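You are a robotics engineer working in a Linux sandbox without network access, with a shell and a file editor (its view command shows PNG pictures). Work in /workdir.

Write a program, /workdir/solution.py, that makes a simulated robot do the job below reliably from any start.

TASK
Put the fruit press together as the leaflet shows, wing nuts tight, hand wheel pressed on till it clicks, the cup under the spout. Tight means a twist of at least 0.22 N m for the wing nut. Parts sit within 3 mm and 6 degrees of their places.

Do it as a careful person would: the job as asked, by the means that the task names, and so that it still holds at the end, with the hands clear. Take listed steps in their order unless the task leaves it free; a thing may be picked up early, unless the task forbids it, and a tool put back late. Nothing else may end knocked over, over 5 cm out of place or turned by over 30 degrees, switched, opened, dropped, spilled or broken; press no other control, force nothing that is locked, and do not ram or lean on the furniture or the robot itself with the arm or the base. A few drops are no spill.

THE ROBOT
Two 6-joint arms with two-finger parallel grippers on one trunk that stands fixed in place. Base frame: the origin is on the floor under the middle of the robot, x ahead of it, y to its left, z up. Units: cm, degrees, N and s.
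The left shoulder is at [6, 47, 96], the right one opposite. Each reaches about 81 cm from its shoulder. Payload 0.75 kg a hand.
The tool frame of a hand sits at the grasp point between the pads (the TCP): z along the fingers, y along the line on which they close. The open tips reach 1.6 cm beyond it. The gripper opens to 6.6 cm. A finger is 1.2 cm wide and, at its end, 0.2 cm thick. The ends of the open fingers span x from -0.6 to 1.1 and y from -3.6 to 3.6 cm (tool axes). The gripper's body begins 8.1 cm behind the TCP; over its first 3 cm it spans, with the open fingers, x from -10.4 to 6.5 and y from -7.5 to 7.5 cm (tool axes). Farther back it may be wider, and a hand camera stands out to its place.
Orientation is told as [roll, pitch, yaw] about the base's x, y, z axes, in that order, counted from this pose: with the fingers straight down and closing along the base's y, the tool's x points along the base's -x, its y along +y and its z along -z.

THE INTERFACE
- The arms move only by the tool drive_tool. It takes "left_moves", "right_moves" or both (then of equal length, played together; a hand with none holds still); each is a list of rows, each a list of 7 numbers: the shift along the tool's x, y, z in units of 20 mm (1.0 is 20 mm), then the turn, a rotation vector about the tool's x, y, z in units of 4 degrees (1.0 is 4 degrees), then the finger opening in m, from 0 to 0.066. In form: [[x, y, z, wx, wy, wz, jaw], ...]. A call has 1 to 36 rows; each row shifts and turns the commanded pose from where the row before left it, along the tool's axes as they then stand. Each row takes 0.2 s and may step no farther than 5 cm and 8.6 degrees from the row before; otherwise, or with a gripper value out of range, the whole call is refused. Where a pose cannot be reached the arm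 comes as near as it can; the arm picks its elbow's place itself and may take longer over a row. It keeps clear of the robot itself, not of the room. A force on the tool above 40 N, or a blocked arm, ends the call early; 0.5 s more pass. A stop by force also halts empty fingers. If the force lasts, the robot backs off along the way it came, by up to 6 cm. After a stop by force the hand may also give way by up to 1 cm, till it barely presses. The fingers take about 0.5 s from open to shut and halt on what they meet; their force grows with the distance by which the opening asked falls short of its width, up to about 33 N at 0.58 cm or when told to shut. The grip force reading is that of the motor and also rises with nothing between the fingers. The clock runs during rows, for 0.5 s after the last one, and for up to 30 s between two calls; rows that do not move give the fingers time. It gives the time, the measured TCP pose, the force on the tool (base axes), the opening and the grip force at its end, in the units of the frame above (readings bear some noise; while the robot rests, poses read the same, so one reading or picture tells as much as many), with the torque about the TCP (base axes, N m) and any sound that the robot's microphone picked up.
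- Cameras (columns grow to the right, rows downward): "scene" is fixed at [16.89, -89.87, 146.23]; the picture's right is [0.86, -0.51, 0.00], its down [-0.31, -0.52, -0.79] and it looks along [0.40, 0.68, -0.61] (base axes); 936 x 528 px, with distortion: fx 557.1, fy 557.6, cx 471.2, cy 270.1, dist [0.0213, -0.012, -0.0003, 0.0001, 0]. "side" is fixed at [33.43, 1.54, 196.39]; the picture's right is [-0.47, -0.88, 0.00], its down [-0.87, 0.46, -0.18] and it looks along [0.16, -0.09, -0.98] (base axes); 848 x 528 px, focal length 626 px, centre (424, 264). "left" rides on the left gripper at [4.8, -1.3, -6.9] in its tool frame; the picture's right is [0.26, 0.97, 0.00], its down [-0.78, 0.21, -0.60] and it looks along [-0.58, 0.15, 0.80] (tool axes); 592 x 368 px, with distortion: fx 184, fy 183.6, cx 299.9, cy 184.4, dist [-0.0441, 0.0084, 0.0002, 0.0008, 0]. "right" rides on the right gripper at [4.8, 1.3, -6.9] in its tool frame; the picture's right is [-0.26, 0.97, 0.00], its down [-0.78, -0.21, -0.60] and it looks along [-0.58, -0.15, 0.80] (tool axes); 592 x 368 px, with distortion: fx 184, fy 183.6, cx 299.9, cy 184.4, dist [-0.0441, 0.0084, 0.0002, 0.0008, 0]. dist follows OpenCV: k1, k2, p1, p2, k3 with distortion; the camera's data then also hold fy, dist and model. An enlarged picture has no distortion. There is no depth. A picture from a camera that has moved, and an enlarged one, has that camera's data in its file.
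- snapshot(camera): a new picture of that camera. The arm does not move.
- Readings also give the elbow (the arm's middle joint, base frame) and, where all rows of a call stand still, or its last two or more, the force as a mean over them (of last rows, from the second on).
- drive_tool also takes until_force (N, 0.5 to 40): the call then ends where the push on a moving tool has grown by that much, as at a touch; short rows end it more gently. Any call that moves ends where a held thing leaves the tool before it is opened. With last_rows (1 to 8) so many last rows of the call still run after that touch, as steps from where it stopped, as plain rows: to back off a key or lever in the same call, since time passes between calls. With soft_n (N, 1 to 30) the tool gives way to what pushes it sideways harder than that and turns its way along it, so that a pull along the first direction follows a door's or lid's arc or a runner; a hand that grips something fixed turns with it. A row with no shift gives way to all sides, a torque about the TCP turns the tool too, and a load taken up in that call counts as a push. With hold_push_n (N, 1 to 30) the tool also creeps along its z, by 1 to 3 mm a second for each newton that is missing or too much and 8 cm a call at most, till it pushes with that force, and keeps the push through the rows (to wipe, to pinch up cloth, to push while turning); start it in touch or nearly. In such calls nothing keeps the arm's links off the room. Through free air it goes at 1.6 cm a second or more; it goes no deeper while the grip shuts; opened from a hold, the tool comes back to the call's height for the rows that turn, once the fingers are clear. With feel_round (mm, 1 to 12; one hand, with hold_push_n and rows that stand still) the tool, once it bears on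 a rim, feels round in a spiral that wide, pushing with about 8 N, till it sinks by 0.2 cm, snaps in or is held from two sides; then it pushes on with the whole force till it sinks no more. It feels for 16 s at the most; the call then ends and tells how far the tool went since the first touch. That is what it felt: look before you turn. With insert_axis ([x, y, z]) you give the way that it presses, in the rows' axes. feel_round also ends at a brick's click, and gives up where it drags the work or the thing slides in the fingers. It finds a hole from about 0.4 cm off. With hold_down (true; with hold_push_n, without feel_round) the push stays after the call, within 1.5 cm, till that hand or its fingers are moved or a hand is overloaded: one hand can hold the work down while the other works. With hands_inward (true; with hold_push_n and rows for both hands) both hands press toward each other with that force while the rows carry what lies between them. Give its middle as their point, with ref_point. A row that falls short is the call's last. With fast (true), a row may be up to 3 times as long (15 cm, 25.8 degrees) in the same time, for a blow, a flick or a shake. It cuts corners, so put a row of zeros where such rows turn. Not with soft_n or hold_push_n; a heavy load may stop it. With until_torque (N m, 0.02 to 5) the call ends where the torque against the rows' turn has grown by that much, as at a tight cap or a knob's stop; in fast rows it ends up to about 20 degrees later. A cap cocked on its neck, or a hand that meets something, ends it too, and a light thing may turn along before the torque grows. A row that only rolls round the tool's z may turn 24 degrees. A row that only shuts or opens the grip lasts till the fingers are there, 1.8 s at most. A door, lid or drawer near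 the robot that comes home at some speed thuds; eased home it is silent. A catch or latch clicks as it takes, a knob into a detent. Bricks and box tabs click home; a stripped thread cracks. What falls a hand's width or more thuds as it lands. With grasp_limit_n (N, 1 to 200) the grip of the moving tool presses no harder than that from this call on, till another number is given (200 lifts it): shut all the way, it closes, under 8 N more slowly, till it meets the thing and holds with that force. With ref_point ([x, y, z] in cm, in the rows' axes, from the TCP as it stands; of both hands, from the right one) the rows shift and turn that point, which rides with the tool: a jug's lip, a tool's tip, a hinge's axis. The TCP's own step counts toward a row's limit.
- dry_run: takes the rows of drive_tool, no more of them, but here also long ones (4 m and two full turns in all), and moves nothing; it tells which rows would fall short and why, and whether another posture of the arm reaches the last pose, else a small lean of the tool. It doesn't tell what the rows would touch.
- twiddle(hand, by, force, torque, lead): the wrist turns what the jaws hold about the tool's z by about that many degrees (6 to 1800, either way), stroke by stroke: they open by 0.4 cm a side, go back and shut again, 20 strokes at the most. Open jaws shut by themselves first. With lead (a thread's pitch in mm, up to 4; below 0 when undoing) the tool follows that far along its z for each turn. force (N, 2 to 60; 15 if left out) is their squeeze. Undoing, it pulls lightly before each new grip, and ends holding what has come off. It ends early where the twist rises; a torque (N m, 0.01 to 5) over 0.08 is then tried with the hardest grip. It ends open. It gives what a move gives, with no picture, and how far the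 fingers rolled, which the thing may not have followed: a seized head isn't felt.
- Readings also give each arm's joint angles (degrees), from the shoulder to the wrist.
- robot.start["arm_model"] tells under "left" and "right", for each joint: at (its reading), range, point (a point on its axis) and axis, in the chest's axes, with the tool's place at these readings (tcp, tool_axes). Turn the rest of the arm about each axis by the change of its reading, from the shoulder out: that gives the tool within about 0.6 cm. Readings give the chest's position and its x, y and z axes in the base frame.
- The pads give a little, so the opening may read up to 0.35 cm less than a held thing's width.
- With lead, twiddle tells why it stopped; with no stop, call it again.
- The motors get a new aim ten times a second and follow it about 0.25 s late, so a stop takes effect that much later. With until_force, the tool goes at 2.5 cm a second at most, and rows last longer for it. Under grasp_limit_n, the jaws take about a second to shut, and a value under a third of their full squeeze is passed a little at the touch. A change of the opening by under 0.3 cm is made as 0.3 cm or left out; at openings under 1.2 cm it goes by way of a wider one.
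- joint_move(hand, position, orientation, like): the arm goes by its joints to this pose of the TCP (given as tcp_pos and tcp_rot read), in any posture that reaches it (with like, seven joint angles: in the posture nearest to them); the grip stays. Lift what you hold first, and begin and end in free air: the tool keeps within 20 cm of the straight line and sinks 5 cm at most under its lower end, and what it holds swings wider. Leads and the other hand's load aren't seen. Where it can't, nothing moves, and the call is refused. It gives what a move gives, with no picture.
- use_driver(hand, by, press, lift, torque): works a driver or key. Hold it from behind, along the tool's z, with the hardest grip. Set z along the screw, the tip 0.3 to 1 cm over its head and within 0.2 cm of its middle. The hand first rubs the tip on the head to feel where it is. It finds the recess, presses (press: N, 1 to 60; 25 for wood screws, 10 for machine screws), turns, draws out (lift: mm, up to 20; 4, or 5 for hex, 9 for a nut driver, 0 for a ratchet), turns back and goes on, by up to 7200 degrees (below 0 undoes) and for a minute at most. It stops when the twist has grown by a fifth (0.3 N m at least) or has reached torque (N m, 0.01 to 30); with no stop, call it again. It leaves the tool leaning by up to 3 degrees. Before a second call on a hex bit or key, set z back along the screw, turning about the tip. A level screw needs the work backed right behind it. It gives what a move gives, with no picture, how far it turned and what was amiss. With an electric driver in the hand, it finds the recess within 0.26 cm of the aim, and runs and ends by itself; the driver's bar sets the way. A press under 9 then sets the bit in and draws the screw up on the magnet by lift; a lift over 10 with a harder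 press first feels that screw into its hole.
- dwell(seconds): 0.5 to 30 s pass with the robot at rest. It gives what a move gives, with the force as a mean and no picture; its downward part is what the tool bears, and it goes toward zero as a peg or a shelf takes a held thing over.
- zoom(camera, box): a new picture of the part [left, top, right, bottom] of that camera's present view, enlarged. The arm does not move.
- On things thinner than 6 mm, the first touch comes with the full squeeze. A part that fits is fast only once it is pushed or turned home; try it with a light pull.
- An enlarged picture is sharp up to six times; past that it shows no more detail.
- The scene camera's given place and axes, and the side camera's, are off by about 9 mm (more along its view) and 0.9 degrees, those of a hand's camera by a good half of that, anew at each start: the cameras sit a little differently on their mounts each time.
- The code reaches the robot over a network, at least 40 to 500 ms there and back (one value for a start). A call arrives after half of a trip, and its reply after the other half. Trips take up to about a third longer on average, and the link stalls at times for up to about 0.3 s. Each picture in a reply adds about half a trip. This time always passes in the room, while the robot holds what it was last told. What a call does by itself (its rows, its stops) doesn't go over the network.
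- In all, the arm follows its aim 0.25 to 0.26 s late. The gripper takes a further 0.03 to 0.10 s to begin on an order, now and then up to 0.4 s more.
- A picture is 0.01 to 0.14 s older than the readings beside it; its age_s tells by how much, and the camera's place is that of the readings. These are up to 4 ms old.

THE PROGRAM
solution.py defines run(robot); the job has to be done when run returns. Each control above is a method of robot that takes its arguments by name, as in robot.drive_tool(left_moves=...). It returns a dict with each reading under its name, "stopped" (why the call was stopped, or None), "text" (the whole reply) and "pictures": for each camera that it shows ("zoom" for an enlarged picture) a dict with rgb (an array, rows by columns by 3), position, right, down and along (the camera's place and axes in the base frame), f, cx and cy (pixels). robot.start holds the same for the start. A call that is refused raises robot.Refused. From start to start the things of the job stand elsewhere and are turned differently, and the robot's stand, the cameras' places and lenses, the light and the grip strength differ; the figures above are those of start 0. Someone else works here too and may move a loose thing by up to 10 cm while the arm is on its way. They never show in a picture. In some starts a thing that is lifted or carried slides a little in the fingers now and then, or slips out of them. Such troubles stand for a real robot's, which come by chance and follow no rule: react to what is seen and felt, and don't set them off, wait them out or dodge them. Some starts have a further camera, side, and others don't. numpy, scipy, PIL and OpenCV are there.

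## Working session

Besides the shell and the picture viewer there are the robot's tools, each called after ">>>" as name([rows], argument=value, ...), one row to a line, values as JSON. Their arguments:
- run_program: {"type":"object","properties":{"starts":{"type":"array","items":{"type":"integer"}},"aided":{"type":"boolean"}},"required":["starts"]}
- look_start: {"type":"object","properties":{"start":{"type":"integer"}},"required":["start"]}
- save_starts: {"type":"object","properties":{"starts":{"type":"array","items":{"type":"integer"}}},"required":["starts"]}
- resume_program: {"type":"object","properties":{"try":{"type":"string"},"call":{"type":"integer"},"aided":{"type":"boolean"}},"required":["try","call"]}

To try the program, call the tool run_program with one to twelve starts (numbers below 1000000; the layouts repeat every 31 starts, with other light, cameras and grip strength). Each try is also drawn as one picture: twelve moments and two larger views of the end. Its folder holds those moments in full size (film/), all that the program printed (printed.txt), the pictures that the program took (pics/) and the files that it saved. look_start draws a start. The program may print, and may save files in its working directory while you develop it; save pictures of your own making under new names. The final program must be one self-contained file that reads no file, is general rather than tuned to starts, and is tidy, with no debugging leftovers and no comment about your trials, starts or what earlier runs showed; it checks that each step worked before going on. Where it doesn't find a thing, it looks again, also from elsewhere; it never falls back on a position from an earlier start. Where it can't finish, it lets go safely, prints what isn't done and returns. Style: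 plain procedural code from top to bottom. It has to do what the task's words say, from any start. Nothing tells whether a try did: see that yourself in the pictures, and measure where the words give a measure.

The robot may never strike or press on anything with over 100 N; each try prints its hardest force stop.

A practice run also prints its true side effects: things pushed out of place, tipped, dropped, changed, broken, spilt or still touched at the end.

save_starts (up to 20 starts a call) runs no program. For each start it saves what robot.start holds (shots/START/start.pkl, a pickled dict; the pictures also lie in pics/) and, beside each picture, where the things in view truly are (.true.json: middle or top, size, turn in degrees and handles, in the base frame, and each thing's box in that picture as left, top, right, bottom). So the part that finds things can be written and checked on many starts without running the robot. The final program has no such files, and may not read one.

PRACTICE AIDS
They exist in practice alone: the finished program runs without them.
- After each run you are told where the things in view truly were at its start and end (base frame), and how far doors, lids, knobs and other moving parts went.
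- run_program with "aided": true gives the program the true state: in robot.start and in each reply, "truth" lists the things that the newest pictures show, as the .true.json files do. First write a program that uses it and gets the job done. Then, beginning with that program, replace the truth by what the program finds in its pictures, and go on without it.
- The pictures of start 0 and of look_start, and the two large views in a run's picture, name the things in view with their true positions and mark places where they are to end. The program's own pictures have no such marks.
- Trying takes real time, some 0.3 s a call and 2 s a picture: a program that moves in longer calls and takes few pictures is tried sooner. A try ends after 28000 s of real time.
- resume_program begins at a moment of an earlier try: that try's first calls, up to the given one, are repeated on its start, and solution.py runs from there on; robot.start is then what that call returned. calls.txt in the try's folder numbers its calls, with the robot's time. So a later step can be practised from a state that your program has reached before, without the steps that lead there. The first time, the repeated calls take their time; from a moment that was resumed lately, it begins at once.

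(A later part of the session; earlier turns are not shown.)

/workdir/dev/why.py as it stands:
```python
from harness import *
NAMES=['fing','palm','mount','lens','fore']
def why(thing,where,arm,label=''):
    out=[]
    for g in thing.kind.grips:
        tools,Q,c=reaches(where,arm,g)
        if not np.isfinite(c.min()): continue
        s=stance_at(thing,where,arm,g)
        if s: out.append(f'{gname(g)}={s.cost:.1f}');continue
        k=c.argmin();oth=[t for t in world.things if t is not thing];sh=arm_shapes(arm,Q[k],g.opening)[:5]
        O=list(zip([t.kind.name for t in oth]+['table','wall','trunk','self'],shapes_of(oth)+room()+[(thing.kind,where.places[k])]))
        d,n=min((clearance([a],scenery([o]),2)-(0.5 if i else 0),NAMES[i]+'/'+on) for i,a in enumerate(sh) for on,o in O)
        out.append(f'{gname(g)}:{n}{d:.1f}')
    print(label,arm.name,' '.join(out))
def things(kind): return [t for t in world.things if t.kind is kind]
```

```bash
cd /workdir/dev; ls; cat t_274.py; wc -l src/*; cat cfg.py
```

```text
__pycache__
b_patch.py
b_solids_old.py
bad.py
build.py
cam.py
cfg.py
cols.py
cover.py
dbg.py
exp1.py
exp10.py
exp11.py
exp12.py
exp13.py
exp14.py
exp15.py
exp16.py
exp17.py
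exp18.py
exp2.py
exp3.py
exp4.py
exp5.py
exp6.py
exp7.py
exp8.py
exp9.py
exp_util.py
fitfing.py
full.py
harness.py
jq.py
kin.py
lay_a.pkl
lay_b.pkl
layouts.py
lg.py
load.py
log.txt
m2.pkl
m3.pkl
meas1.py
meas2.py
meas3.py
meas4.py
meas5.py
mock.py
modelfit.py
models0.py
mon.sh
p1.py
p10.py
p11.py
p12.py
p13.py
p14.py
p15.py
p16.py
p17.py
p18.py
p19.py
p2.py
p20.py
p21.py
p22.py
p23.py
p24.py
p25.py
p26.py
p3.py
p4.py
p5.py
p6.py
p7.py
p8.py
p9.py
patch.py
pk.py
q.sh
rd.sh
rv.py
sh.py
show.py
src
src_v1
src_v10
src_v2
src_v3
src_v4
src_v5
src_v6
src_v7
src_v8
src_v9
st_jaw.py
st_load.py
sw.py
t1.py
t_274.py
t_a.py
t_arm.py
t_cl.py
t_col.py
t_col2.py
t_col3.py
t_f.py
t_far.py
t_feas.py
t_feas2.py
t_feas3.py
t_h.py
t_h2.py
t_l.py
t_mf.py
t_nut.py
t_nutfit.py
t_nuthold.py
t_nutplan.py
t_nutq.py
t_nutroll.py
t_opt.py
t_pick.py
t_plan.py
t_pock.py
t_r.py
t_rep.py
t_search.py
t_sh.py
t_sh2.py
t_sh3.py
t_stop.py
t_tilt.py
t_top.py
t_why.py
tri.py
vis0.py
why.py
from why import *
restore('/workdir/runs/055_start274/ck_1352.pkl')
print([(t.kind.name,place(t)[:3,3],t.seated) for t in world.things if t.kind in (NUT,CUP,WHEEL)],[t.kind.name for t in world.lost])
n=loose(NUT)[0];print(place(n))
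tg=NUT.seat(-1);src=resting_spot(NUT,place(n))
t0=time.time()
for a in world.arms:
    print(a.name,[(gname(m.grip),round(m.cost,1)) for m in choices(n,[src],count=8,arms=[a])],[(gname(m.grip),round(m.cost,1)) for m in choices(n,[tg],count=8,arms=[a])])
m=next_move([n],tg);print(m is NO_WAY,time.time()-t0)
   100 src/a_math.py
   160 src/b_solids.py
    68 src/c_kinematics.py
   111 src/d_parts.py
   139 src/e_state.py
   181 src/f_vision.py
   101 src/g_search.py
   493 src/h_plan.py
   201 src/i_motion.py
   281 src/j_look.py
   328 src/k_handle.py
   163 src/l_fasten.py
   156 src/m_job.py
  2482 total
```

```bash
cd /workdir/dev; cat src/h_plan.py
```

```text
# ---------------------------------------------------------------- choosing grips and ways

PARK = np.array([0.0, -40, 110, 0, 70, 0])
NEUTRAL = np.array([0.0, 0, 90, 0, 0, 0])
REACHES = np.array([1.2, 1.2, 0.9, 0.4, 0.5, 0.2])
PAD_X_OFFSET = 0.38
TIGHT, ROOMY, LEAST_SPARE = 0.12, 1.8, 0.5
NO_WAY = Record(cost=np.inf)


def grips(point, width, tilts, azimuth=0.0, depth=0.8, cost=0.0, spare=1.4, floor=-9.0, frame=np.eye(4), up=np.zeros(3)):
    """Tool poses in a part's frame that close along its y (turned by azimuth), with the camera below or above.
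    They may be meant for a part that lies with the direction up on top."""
    found, family = [], Record()
    for tilt in tilts:
        for side in (0, 180):
            R = turns(2, azimuth) @ turns(1, 180 - tilt) @ turns(2, side)
            T = pose(R, point - R @ [PAD_X_OFFSET, 0, depth])
            short = floor - apply(T, [(-0.11, 0, 1.6), (0.85, 0, 1.6)])[:, 2].min()
            T = shifted(T, R[:, 2] * short / R[2, 2]) if short > 0 else T
            found.append(Record(T=frame @ T, width=width, opening=min(width + spare, 6.6), cost=cost + abs(tilt) / 45, up=up, family=family))
    return found


TILTS = (0, 12, 24, 33, 42, 50, 58, 66, 74, 82, 90)
ROUND = [at(yaw=a) for a in range(0, 360, 12)]
HALVES = [at(), at(yaw=180)]
STRAINER.alike, STRAINER.grips = ROUND, grips([0, 0, 2.25], 1.58, TILTS[:9], depth=0.9, spare=2)
HOOP.alike, HOOP.grips = ROUND, grips([0, 5.68, 0.7], 1.84, range(-56, 57, 8), depth=1.05, floor=0.35)
WHEEL.alike = [at(yaw=a) for a in range(0, 360, 90)]
WHEEL.grips = [g for a in range(0, 90, 10) for g in grips([0, 0, 1.9], 2.6, TILTS[:8], a, 1.0, spare=2)]
CUP.alike = ROUND
CUP.grips = grips([0, 0, 2.2], 5.2, TILTS[2:9], depth=0.9) + grips([0, 2.55, 3.3], 0.3, range(-66, 67, 6), depth=1.0, cost=7, spare=1.6)
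SLEEVE.alike = ROUND + [at(z=SLEEVE_LENGTH) @ pose(turns(0, 180)) @ T for T in ROUND]
SLEEVE.grips = (grips([0, 0, 4.8], 2.0, TILTS, depth=0.7, spare=2) +
                [g for a in (0, 4, 8) for g in grips([0, 0, 5.6], 2.0, range(30, 58, 3), a, 1.25, 4)] +
                grips([0, -1.8, 1.0], 2.0, range(0, 49, 8), 90, 1.0, 3, 2, floor=0.3, frame=inverse(SLEEVE.rests[1])))
YOKE.alike = HALVES
YOKE.grips = [g for a in range(0, 180, 15) for g in grips([0, 0, 7.8], 1.26, TILTS[4:], a, 0.7, spare=2.4) +
              grips([0, 0, 10.0], 0.94, TILTS[-2:], a, 0.9, 2, 2.4)]
STAVE.alike = HALVES + [at(z=STAVE_LENGTH) @ pose(turns(0, 180)) @ T for T in HALVES]
STAVE.grips = (grips([0, 0, 7.8], 1.0, TILTS, depth=0.6) + grips([-0.8, 0, 8.3], 1.0, TILTS[1:], depth=1.0, cost=1) +
               grips([0, 0, 8.0], 2.8, TILTS, 90, 0.9, 0.5, 1.2) + grips([0, 0, 8.5], 2.8, TILTS[2:], 90, 1.2, 1.2, 1.2) +
               grips([-1.05, 0, 8.4], 1.0, TILTS[3:], depth=1.2, cost=2.5) +
               [g for skew in (-18, 18) for g in grips([0, 0, 8.2], 2.88, TILTS[6:], 90 + skew, 1.0, 7, 1.2)] +
               grips([0, -3.4, 0.5], 2.8, range(0, 49, 8), 90, 1.3, 3, floor=0.25, frame=inverse(STAVE.rests[1])))
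NUT.alike = HALVES
LEANS = (0, 10, -10, 20, -20, 28, -28, 35, -35, 40, -40, 45, -45, 50, -50)
NUT.square_grips = (grips([0, -0.55, 0.84], 3.6, LEANS, 90, 0, 0, 1.2, 0.25, inverse(FLAT), Y) +
                    grips([0, -0.2, 0.66], 3.6, LEANS, 90, 0, 0, 1.2, 0.25, inverse(PRONE), PRONE[2, :3]) +
                    [g for side in (1, -1) for g in grips([0, -0.55, 0.84], 3.6, LEANS, 90, 0, 0, 1, 0.78, inverse(FLAT @ at(yaw=8 * side)),
                                                          (FLAT @ at(yaw=20 * side))[2, :3])])
NUT.grips = NUT.square_grips + [g for skew, x, y in ((10, 0, -0.55), (20, 0, -0.55), (30, -0.4, -0.15), (40, -0.4, -0.15)) for side in (1, -1)
                                for g in grips([x * side, y, 0.84], 3.6, LEANS, 90 + skew * side, 0, 1 + skew / 9, 1.4, 0.25, inverse(FLAT), Y)]
NUT.grips += grips([0, 0.35, 0.84], 1.3, LEANS, 0, 0, 4, 1.8, 0.25, inverse(FLAT), Y)


def spot(places, path, costs=0.0, **traits):
    """Where a part stands or is to stand: poses that will do, the shifts that lead out of there and any swings made there."""
    places = np.array(places)
    usual = dict(homes=places, rim=0.0, deep_enough=None, anchor=world.base, arms=world.arms, grips=None, company=[], daring=0.0, finish=None, swings=[])
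    where = Record(places=places, path=np.array(path, float), costs=costs + np.zeros(len(places)), known={}, **{**usual, **traits})
    where.origin = place(where.anchor)
    return where


def slide_out(way):
    return [Z * 0.45 + way / 2, Z * 0.45 + way, Z * 2.5 + way * 1.15]


def way_up(kind, T):
    """Shifts that lift a part off the table: straight up, or first out from under the press."""
    press, outward = scenery(shapes_of([world.base])), unit((apply(T, kind.middle) - place(world.base)[:3, 3]) * [1, 1, 0])
    paths = [[Z * 1.2, Z * 3.2], slide_out(outward * 2.6), slide_out(outward * 4.5)]
    free = [clearance([(kind, shifted(T, path[-1] + Z * z)) for z in (0, 1, 2)], press, 0.3) > 0.2 for path in paths]
    return paths[np.argmax(free)]


def resting_spot(kind, T, company=(), daring=0.0):
    racks = [rack for rack in world.things if rack.kind is RACK and distance(RACK, apply(inverse(place(rack)), [apply(T, kind.middle) - Z * 4.3]))[0] < 0.7]
    traits = dict(anchor=racks[0], rim=RACK_DEPTH, deep_enough=0.85) if racks and kind is STAVE else {}
    path = way_up(kind, T) if T[2, 3] < TABLE + 4 else [Z * 1.2, Z * 3.2]
    return spot([T @ S for S in kind.alike], path, company=list(company), daring=daring, **traits)


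def room():
    T = at(*place(world.base)[:2, 3], TABLE)
    return [(TABLE_TOP, T), (WALL, T), (TRUNK, np.eye(4))]


def strain(arm, q):
    """How awkward postures are; infinite for those that the arm can't take."""
    _, shoulder, elbow, roll, bend, twist = np.moveaxis(q - world.x[arm.error], -1, 0)
    cost = ((np.maximum(45 - elbow, 0) / 9) ** 2 + np.maximum(28 - np.abs(bend), 0) / 8 + (roll / 100) ** 2 +
            (twist / 130) ** 2 + np.maximum(bend - 105, 0) / 8 + np.maximum(shoulder - 65, 0) / 2)
    return np.where((excess(arm, q) == 0) & (np.abs(bend) > 7), cost, np.inf)


def joints_for(arm, T, near=NEUTRAL):
    return backward(arm, shifted(T, -world.x[arm.stand]), near)


def tool_at(arm, q):
    return shifted(forward(arm, q), world.x[arm.stand])


def room_left(arm, q, opening, others, daring=0.0):
    """The clearance of the fingers, or that of the rest of the arm less what it needs on top."""
    shapes = arm_shapes(arm, q, opening)
    if abs(q[4]) > 70 and clearance(shapes[2:3], scenery(shapes[4:5]), 1.0) < 0.5:
        return -1.0
    least = clearance(shapes[:1], others, 1.0 - daring, -daring)
    spare = 0.5 + max(daring - 0.2, 0)
    return daring + (clearance(shapes[1:5], others, least + spare, -daring) - spare if least > -daring else least)


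def reaches(where, arm, grip):
    """Tool poses, postures and their costs for each of the spot's poses."""
    key = arm, grip
    if key not in where.known:
        tools = where.places @ grip.T
        Q = joints_for(arm, tools)
        costs = where.costs + strain(arm, Q)
        out = Q
        for motion in [at(*where.path[-1]), *where.swings] if costs.min() < np.inf else []:
            last, out = out, joints_for(arm, motion @ tools, out)
            costs = np.maximum(costs, where.costs + (np.maximum(45 - out[:, 2], 0) / 9) ** 2)
            costs[(excess(arm, out) > 0) | (np.abs(out - last).max(1) > 80) | (out[:, 4] * np.sign(Q[:, 4]) < LEAP)] = np.inf
        where.known[key] = tools, Q, costs
    return where.known[key]


def squeeze_cost(room):
    return 3 * (1 - room) ** 2 + 10 * max(0.45 - room, 0) if room > TIGHT else np.inf


def try_stance(thing, where, arm, grip, k):
    """What it costs the arm to have that grip on the thing in the spot's k-th pose, and how it gets away."""
    if 'others' not in where.known:
        where.known['others'] = scenery(shapes_of([t for t in world.things if t is not thing and not t.hand]) + room() + where.company)
    others, (tool, q, cost) = where.known['others'], [column[k] for column in reaches(where, arm, grip)]
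    least = room_left(arm, q, grip.width, others, where.daring)
    for motion in [at(*shift) for shift in where.path] + where.swings:
        if least > TIGHT:
            least = min(least, room_left(arm, joints_for(arm, motion @ tool, q), grip.width, others, where.daring))
    if least <= TIGHT:
        return NO_WAY
    stance = way_out(arm, q, grip, others, scenery([(thing.kind, where.places[k])]), least, where.daring)
    return Record(cost=cost + stance.cost, q=q, index=k, way=stance.way, opening=stance.opening, spot=where)


def stance_at(thing, where, arm, grip, limit=np.inf):
    """The best posture, at a cost under the limit, in which the arm has that grip on the thing at the spot."""
    costs, best = reaches(where, arm, grip)[2], NO_WAY
    for k in np.argsort(costs)[:72]:
        if costs[k] >= min(best.cost, limit) - 0.3:
            break
        key = arm, grip, k
        if key not in where.known:
            where.known[key] = try_stance(thing, where, arm, grip, k)
        if where.known[key].cost < min(best.cost - 0.2, limit):
            best = where.known[key]
    return best


def way_out(arm, q, grip, others, own, least=1.0, daring=0.0):
    """The best opening and way for the hand to draw back from its own part, past the others."""
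    T = tool_at(arm, q)
    best = Record(cost=np.inf, way=-4.5 * T[:3, 2], opening=grip.width + LEAST_SPARE)
    for opening, extra in ((grip.opening, 0), (grip.width + LEAST_SPARE, 1.5)):
        most = min(least, room_left(arm, q, opening, others, daring)) if extra + squeeze_cost(least) < best.cost else 0
        for way in (-T[:3, 2], unit(Z - T[:3, 2]), Z) if most > daring or extra else ():
            if extra + squeeze_cost(most) > best.cost - 0.3:
                break
            back = joints_for(arm, shifted(T, np.outer([0.7, 1.5, 3, 4.5], way)), q)
            tight = most if excess(arm, back).max() <= excess(arm, q) and np.abs(back - q).max() < 35 else 0
            for posture in back:
                if tight > TIGHT:
                    tight = min(tight, room_left(arm, posture, opening, others, daring) + 0.05, room_left(arm, posture, opening, own, daring) + 0.25)
            if extra + squeeze_cost(tight) < best.cost - 0.1:
                best = Record(cost=extra + squeeze_cost(tight), way=way * 4.5, opening=opening)
    return best


def mistrust(arm, grip):
    """The grip's cost, raised by failed moves with it or its like."""
    return grip.cost + sum(1.5 * (move.grip.family is grip.family) + 1.5 * (move.grip is grip) + (move.arm is arm) for move in world.failures)


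def choices(thing, spots, limit=np.inf, count=1, arms=None):
    """The best few pairs of arm and grip that serve at all of the spots, best first."""
    every = spots[0].grips or thing.kind.grips
    suited = [grip for grip in every if (spots[-1].places[:, 2, :3] @ grip.up).max() > 0.98]
    pairs = [([reaches(where, arm, grip)[2].min() for where in spots], arm, grip) for arm in arms or spots[0].arms for grip in suited or every]
    found = []
    for bounds, arm, grip in sorted(pairs, key=lambda pair: sum(pair[0]) + mistrust(*pair[1:])):
        cost, stances = sum(bounds) + mistrust(arm, grip), []
        if cost >= limit:
            break
        for where, bound in zip(spots, bounds):
            if cost < limit:
                stances.append(stance_at(thing, where, arm, grip, limit - cost + bound))
                cost += stances[-1].cost - bound
        if cost < limit:
            found.append(Record(cost=cost, thing=thing, arm=arm, grip=grip, put=stances[0], take=stances[-1]))
            found.sort(key=lambda move: move.cost)
            limit = found[count - 1].cost - 0.4 if len(found) >= count else limit
    return found[:count]


def best_move(thing, spots, limit=np.inf):
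    """The move from the last of the spots to the first."""
    return (choices(thing, spots, limit) or [NO_WAY])[0]


def free_places(thing, wishes, company=()):
    """Empty places on the table for the thing, sorted by how well one of the moves in each list of wishes serves there."""
    kind, press = thing.kind, place(world.base)[:3, 3]
    grid = np.array([(x, y, TABLE) for x in np.arange(press[0] - 21.5, press[0] + 16, 2) for y in np.arange(-44, 45, 2)])
    shapes = shapes_of([t for t in world.things if t is not thing and not t.hand]) + list(company)
    space = np.min([distance(m, apply(inverse(T), grid + Z * z)) for m, T in shapes for z in (0.3, 2.5, 6)], 0)
    space = np.minimum(space - min(np.abs(np.r_[kind.low[:2], kind.high[:2]])), grid[:, 0] - press[0] + 23)
    grid, space = grid[space > 1.1], space[space > 1.1]
    yaws = [0] if len(kind.alike) >= len(ROUND) else range(0, 360 if kind is NUT else 180, 20)
    places = np.vstack([pose(turns(2, np.full(len(grid), yaw)), grid) for yaw in yaws]) @ kind.rests[0]
    costs = np.tile(8 / space, len(yaws))
    for moves in wishes:
        tools = [places[:, None] @ np.array(kind.alike) @ move.grip.T for move in moves]
        costs = costs + np.min([move.cost + strain(move.arm, joints_for(move.arm, T)).min(1) for move, T in zip(moves, tools)], 0)
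    others = scenery(shapes)
    while costs.min() < np.inf:
        T = places[costs.argmin()]
        costs[(norm(places[:, :3, 3] - T[:3, 3]) < 4.5) & (norm(places[:, :3, 0] - T[:3, 0]) < 0.4)] = np.inf
        if clearance([(kind, T)], others, 1.1) > 1.0:
            yield resting_spot(kind, T, company, 0.3 * (kind is NUT))


def relay(thing, source, target, puts, limit, company=()):
    """The cheapest pair of moves by way of a free place on the table, told as its first move at the cost of both."""
    best = NO_WAY
    takes = [move for arm in world.arms for move in choices(thing, [source], count=len(puts) + 1, arms=[arm])]
    for stop in islice(free_places(thing, [puts, takes], company), 12 if limit < np.inf else 60) if takes else []:
        second = best_move(thing, [target, stop], limit - 6)
        first = best_move(thing, [stop, source], limit - 5 - second.cost) if second is not NO_WAY else NO_WAY
        if first is not NO_WAY:
            best = first
            best.cost = limit = first.cost + second.cost + 4
        if limit < puts[0].cost + 9:
            break
    return best


def next_move(things, target, daring=0.0):
    """The move that takes one of the things to the target, or else to a place on the table from where one does."""
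    sources, best = [(thing, resting_spot(thing.kind, place(thing), daring=daring)) for thing in things], NO_WAY
    for thing, source in sources:
        best = min(best, best_move(thing, [target, source], best.cost), key=lambda move: move.cost)
    for count in (5, 40):
        if best is NO_WAY or count == 5 and best.cost > best_move(things[0], [target]).cost + 8:
            puts = choices(things[0], [target], count=count)
            for thing, source in sorted(sources, key=lambda s: best_move(s[0], s[1:]).cost)[:2] if puts else []:
                best = min(best, relay(thing, source, target, puts, best.cost), key=lambda move: move.cost)
    return best


def aside_move(thing, kept_free=()):
    """A move to a place on the table from where the part can be fetched when the press stands built round it."""
    target = thing.kind.seat()
    for count, daring in ((5, 0), (40, 0), (40, 0.25), (40, 0.5), (40, 0.75)):
        source, puts = resting_spot(thing.kind, place(thing), daring=daring), choices(thing, [target], count=count)
        move = relay(thing, source, target, puts, np.inf, [(BUILT, place(world.base)), *kept_free]) if puts else NO_WAY
        if move is not NO_WAY:
            break
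    return move


def shoving_move(thing, point, shift):
    """The move by which the shut fingertips push that point of the thing through the shift."""
    T, ray = place(thing), point - np.outer(np.arange(0, 14, 0.1), unit(shift))
    behind = ray[np.nonzero(distance(thing.kind, apply(inverse(T), ray)) < 0.8)[0].max()]
    pokes = [g for a in range(0, 360, 6) for g in grips(behind, 0, TILTS, a, 1.5, spare=0, floor=TABLE + 0.3, frame=inverse(T))]
    return best_move(thing, [spot([T], np.outer([0.5, 1], shift + 0.7 * unit(shift)), grips=pokes, daring=0.2)])


def within_grasp(thing, T, limit=np.inf):
    """Whether the fingers could get round the thing at that pose, with only the press in their way."""
    where = resting_spot(thing.kind, T, daring=0.5)
    where.known['others'] = scenery(shapes_of([world.base]) + room())
    return best_move(thing, [where], limit) is not NO_WAY


def raking_move(thing):
    """A move in which the foot of a stave sweeps the thing along the table, to where it can be grasped."""
    T, best = place(thing), NO_WAY
    others, own = scenery(shapes_of([t for t in world.things if t is not thing])), scenery(shapes_of([thing]))
    for yaw in range(0, 360, 15):
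        behind = at(*apply(T, thing.kind.middle)[:2], TABLE, yaw) @ at(y=-thing.kind.radius - 1.3)
        shift = behind[:3, 1] * 7.5

        def slides(kind, start):
            return clearance([(kind, shifted(start, shift * share)) for share in (0, 0.3, 0.6, 1)], others, 0.5) > 0.3

        if slides(thing.kind, shifted(T, shift / 7)) and within_grasp(thing, shifted(T, shift * 0.8), 8):
            places = [behind @ pose(turns(0, -ahead) @ turns(1, aside)) @ S for ahead in (0, 15, 30, 45) for aside in range(-30, 31, 10) for S in HALVES]
            places = [shifted(S, Z * (TABLE + 0.3 - apply(S, STAVE.skin)[:, 2].min())) for S in places]
            places = [S for S in places if slides(STAVE, S) and clearance([(STAVE, S)], own, 0.5) > 0.2]
            if places:
                target = spot(places, [Z * 1.5, Z * 3], np.array([6 * abs(S[2, 0]) for S in places]), swings=[at(*shift / 2), at(*shift)],
                              finish=partial(rake, thing, shift))
                later = min(best_move(thing, [resting_spot(thing.kind, shifted(T, shift * 0.7))]).cost, 20)
                for stave in loose(STAVE):
                    move = best_move(stave, [target, resting_spot(STAVE, place(stave))], best.cost - later)
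                    if move is not NO_WAY:
                        best, move.cost = move, move.cost + later
    return best


def small_parts():
    return [thing for thing in world.things if thing.kind in (SLEEVE, NUT, WHEEL, CUP) and not thing.seated]


def rescuing_move(kind):
    """A move that takes a part which is needed later from where the growing press would shut it in."""
    for thing in small_parts() if kind in (STRAINER, STAVE) else []:
        if norm(gap(place(thing), place(world.base))[:2]) < 25:
            later = best_move(thing, [resting_spot(thing.kind, place(thing), [(BUILT, place(world.base))])])
            if later.cost > 7 and later.cost >= best_move(thing, [resting_spot(thing.kind, place(thing))]).cost + 3:
                move = aside_move(thing) if within_grasp(thing, place(thing)) else raking_move(thing)
                if move is not NO_WAY:
                    return move
    return NO_WAY


def clearing_move(things, seat_for):
    """A move that takes away another part which leaves the things no room."""
    places = [place(things[0])[:3, 3], place(world.base)[:3, 3] * [1, 0, 1] - X * 16]
    for other in sorted(set(small_parts()) - set(things), key=lambda other: norm(place(other)[:3, 3] - places).min())[:5]:
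        world.things.remove(other)
        wish = next_move(things, seat_for())
        world.things.append(other)
        if wish is not NO_WAY:
            move = aside_move(other, [(ELBOW_ROOM, at(*stance.spot.places[0][:2, 3], TABLE)) for stance in (wish.take, wish.put)])
            if move is not NO_WAY:
                return move
    return NO_WAY


def moving_shapes(arm, q):
    shapes = arm_shapes(arm, q, arm.opening)
    return shapes[:5] + ([(arm.held.kind, tool_at(arm, q) @ own_pose(arm.held))] if arm.held else [])


def hindrances(arm):
    other = world.arms[arm is world.arms[0]]
    return scenery(shapes_of([t for t in world.things if t is not arm.held]) + room() +
                   arm_shapes(other, true_joints(other), other.opening))


def raised(arm, q, height):
    """The posture with the tool at least that high, drawn in as far as the arm's length calls for."""
    T = tool_at(arm, q)
    T[2, 3] = max(T[2, 3], height)
    wrist = T[:3, 3] - T[:3, 2] * HAND - arm.shoulder
    too_far = norm(wrist[:2]) - np.sqrt(max(58.5 ** 2 - wrist[2] ** 2, 100))
    T[:2, 3] -= unit(wrist[:2]) * max(too_far, 0)
    return np.clip(joints_for(arm, T, q), LOWEST + world.x[arm.error], HIGHEST + world.x[arm.error])


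def open_air(arm, start, others):
    """The nearest posture well clear of everything that the tool can go to in a straight line."""
    T, least = tool_at(arm, start), clearance(moving_shapes(arm, start), others, ROOMY)
    inward = unit((arm.shoulder - T[:3, 3]) * [1, 1, 0])
    ways = [Z, -T[:3, 2], Z - T[:3, 2], 3 * Z + inward, Z + inward] + [apply(at(yaw=a), inward + Z / 2) for a in range(0, 360, 40)]
    best, cost = start, 12 * (ROOMY - least)
    for way in ways:
        q, worst = start, least
        for length in np.arange(1.0, min(cost, 14)):
            last, q = q, joints_for(arm, shifted(T, unit(way) * length), q)
            room = clearance(moving_shapes(arm, q), others, ROOMY)
            worst = min(worst, room)
            if excess(arm, q) > excess(arm, last) or np.abs(q - last).max() > 25 or worst < min(least - 0.15, 0.5):
                break
            if length + 12 * (ROOMY - room) + 8 * (least - worst) < cost:
                best, cost = q, length + 12 * (ROOMY - room) + 8 * (least - worst)
    return best


def joint_path(a, b, steps):
    """Postures from a to b. Where the wrist passes through straight the forearm can't be steered, so it stops rolling."""
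    shares = np.linspace(0, 1, steps + 1)
    path = a + np.outer(shares, b - a)
    if a[4] * b[4] < 0:
        free = np.cumsum(np.r_[0, 0.02 + np.clip(np.abs(path[1:, 4] + path[:-1, 4]) / 16 - 1, 0, 1)])
        lag = (shares - free / free[-1]) * (b[3] - a[3])
        path += np.outer(lag, [0, 0, 0, -1, 0, 1])
    return path


def route(arm, start, goal, others):
    """Postures that lead from start to goal clear of everything: straight, over the top, or found by trial."""
    ends = [(tool_at(arm, q)[:3, 3], clearance(moving_shapes(arm, q), others, 2.0)) for q in (start, goal)]
    leeway = max(0.5, excess(arm, start), excess(arm, goal)) + 0.01

    def passable(a, b, margin):
        steps = 2 + int(np.abs(b - a) @ REACHES / 2.5)
        if min(abs(a[4]), abs(b[4])) < 10 and abs(b[3] - a[3]) > 30 + 2 * abs(b[4] - a[4]) or a[4] * b[4] < 0 and abs(b[4] - a[4]) < 20 < abs(b[3] - a[3]):
            return False
        for q in joint_path(a, b, steps)[1:][world.random.permutation(steps)]:
            tcp = tool_at(arm, q)[:3, 3]
            need = min([margin] + [least - 0.4 + 0.06 * margin * norm(tcp - p) for p, least in ends])
            if excess(arm, q) > leeway or clearance(moving_shapes(arm, q), others, margin) < need:
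                return False
        return True

    for margin in (2.5, 1.5):
        for way in [[]] + [[raised(arm, start, z), raised(arm, goal, z)] for z in (88, 94, 100, 106, 112, 120)]:
            stops = [start] + way + [goal]
            if all(passable(a, b, margin) for a, b in zip(stops, stops[1:])):
                return [b for a, b in zip(stops, stops[1:]) if np.abs(b - a).max() > 0.01]
    trees = [[start]], [[goal]]
    for k in range(800):
        own, aim = trees[k % 2], (start + goal + PARK) / 3 + world.random.normal(size=6) * 35
        path = min(own, key=lambda path: np.abs(path[-1] - aim) @ REACHES)
        q = path[-1] + (aim - path[-1]) * min(world.random.uniform(3, 25) / (np.abs(aim - path[-1]) @ REACHES), 1)
        if passable(path[-1], q, 1.5):
            own.append(path + [q])
            rest = min(trees[1 - k % 2], key=lambda path: np.abs(path[-1] - q) @ REACHES)
            if passable(q, rest[-1], 1.5):
                left, stops = (own[-1] + rest[::-1])[::-1 if k % 2 else 1], []
                while len(left) > 1:
                    left = left[next(i for i in range(len(left) - 1, 0, -1) if i == 1 or passable(left[0], left[i], 1.5)):]
                    stops.append(left[0])
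                return stops
    raise Setback('there is no free way for the arm')


# ---------------------------------------------------------------- where the parts belong

def seat(home, alike, rim, path=None, askew=((0, 0, 0, 0, 0),), anchor=None, **traits):
    """The spot of a part whose home lies that far under a rim. Rows of askew hold a rise, a turn and their cost."""
    anchor = anchor or world.base
    home = place(anchor) @ home
    return spot([home @ pose(rot(row[1:4]), Z * row[0]) @ S for row in askew for S in alike], path or [Z * (rim + 0.6) / 2, Z * (rim + 0.6)],
                np.repeat([row[4] for row in askew], len(alike)), homes=[home @ S for _ in askew for S in alike], rim=rim, anchor=anchor, **traits)


def strainer_seat():
    return seat(at(z=TRAY_FLOOR), ROUND, POCKET_TOP - TRAY_FLOOR)


def hoop_seat():
    return seat(at(z=HOOP_HOME), ROUND, TRAY_FLOOR + STAVE_LENGTH - HOOP_HOME)


def sleeve_seat(side=1):
    return seat(at(0, side * POST_Y, COLUMN_TOP), ROUND, POST_TOP - COLUMN_TOP)


def yoke_seat():
    return seat(at(z=YOKE_HOME, yaw=90), HALVES, POST_TOP - YOKE_HOME - BEAM_LOW)


def cup_seat():
    return seat(at(PAD_X, 0, PAD_TOP), ROUND, 0, slide_out(-X * 2.6))


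def pocket_seat(k, company=()):
    """Where the hand lacks reach or room, the stave goes in only part of the way or leaning inward."""
    askew = [(up, -inward, y, yaw, cost + abs(y) + 1.7 * abs(yaw)) for y in (0, -3, 3) for yaw in (0, -3, 3)
             for up, inward, cost in ((0, 0, 0), (0, 4, 1), (0, -4, 2), (0.8, 0, 1.4), (0.8, 4, 2.4), (0.8, 8, 4.5), (1.05, 12, 7), (1.15, 15, 10),
                                      (1.25, 18, 14), (1.33, 21, 19))]
    return seat(pocket(k), HALVES, POCKET_TOP - TRAY_FLOOR, askew=askew, deep_enough=0.8,
                company=[(STAVE, place(world.base) @ pocket(j)) for j in company if j != k])


def pocket(k):
    return at(yaw=18 + 36 * k) @ at(POCKET_RADIUS, 0, TRAY_FLOOR, 90)


def pocket_order():
    """Far pockets come first, in the order in which their staves hinder each other least."""
    stave = Record(kind=STAVE)

    @lru_cache(maxsize=None)
    def effort(k, neighbours):
        return min(best_move(stave, [pocket_seat(k, neighbours)], 32).cost, 60) ** 2

    def total(order):
        return sum(effort(k, frozenset(order[:i]) & {(k + 1) % 10, (k - 1) % 10}) for i, k in enumerate(order))

    return min(permutations((0, 9, 1, 8)), key=total) + (2, 7, 3, 6, 4, 5)
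```

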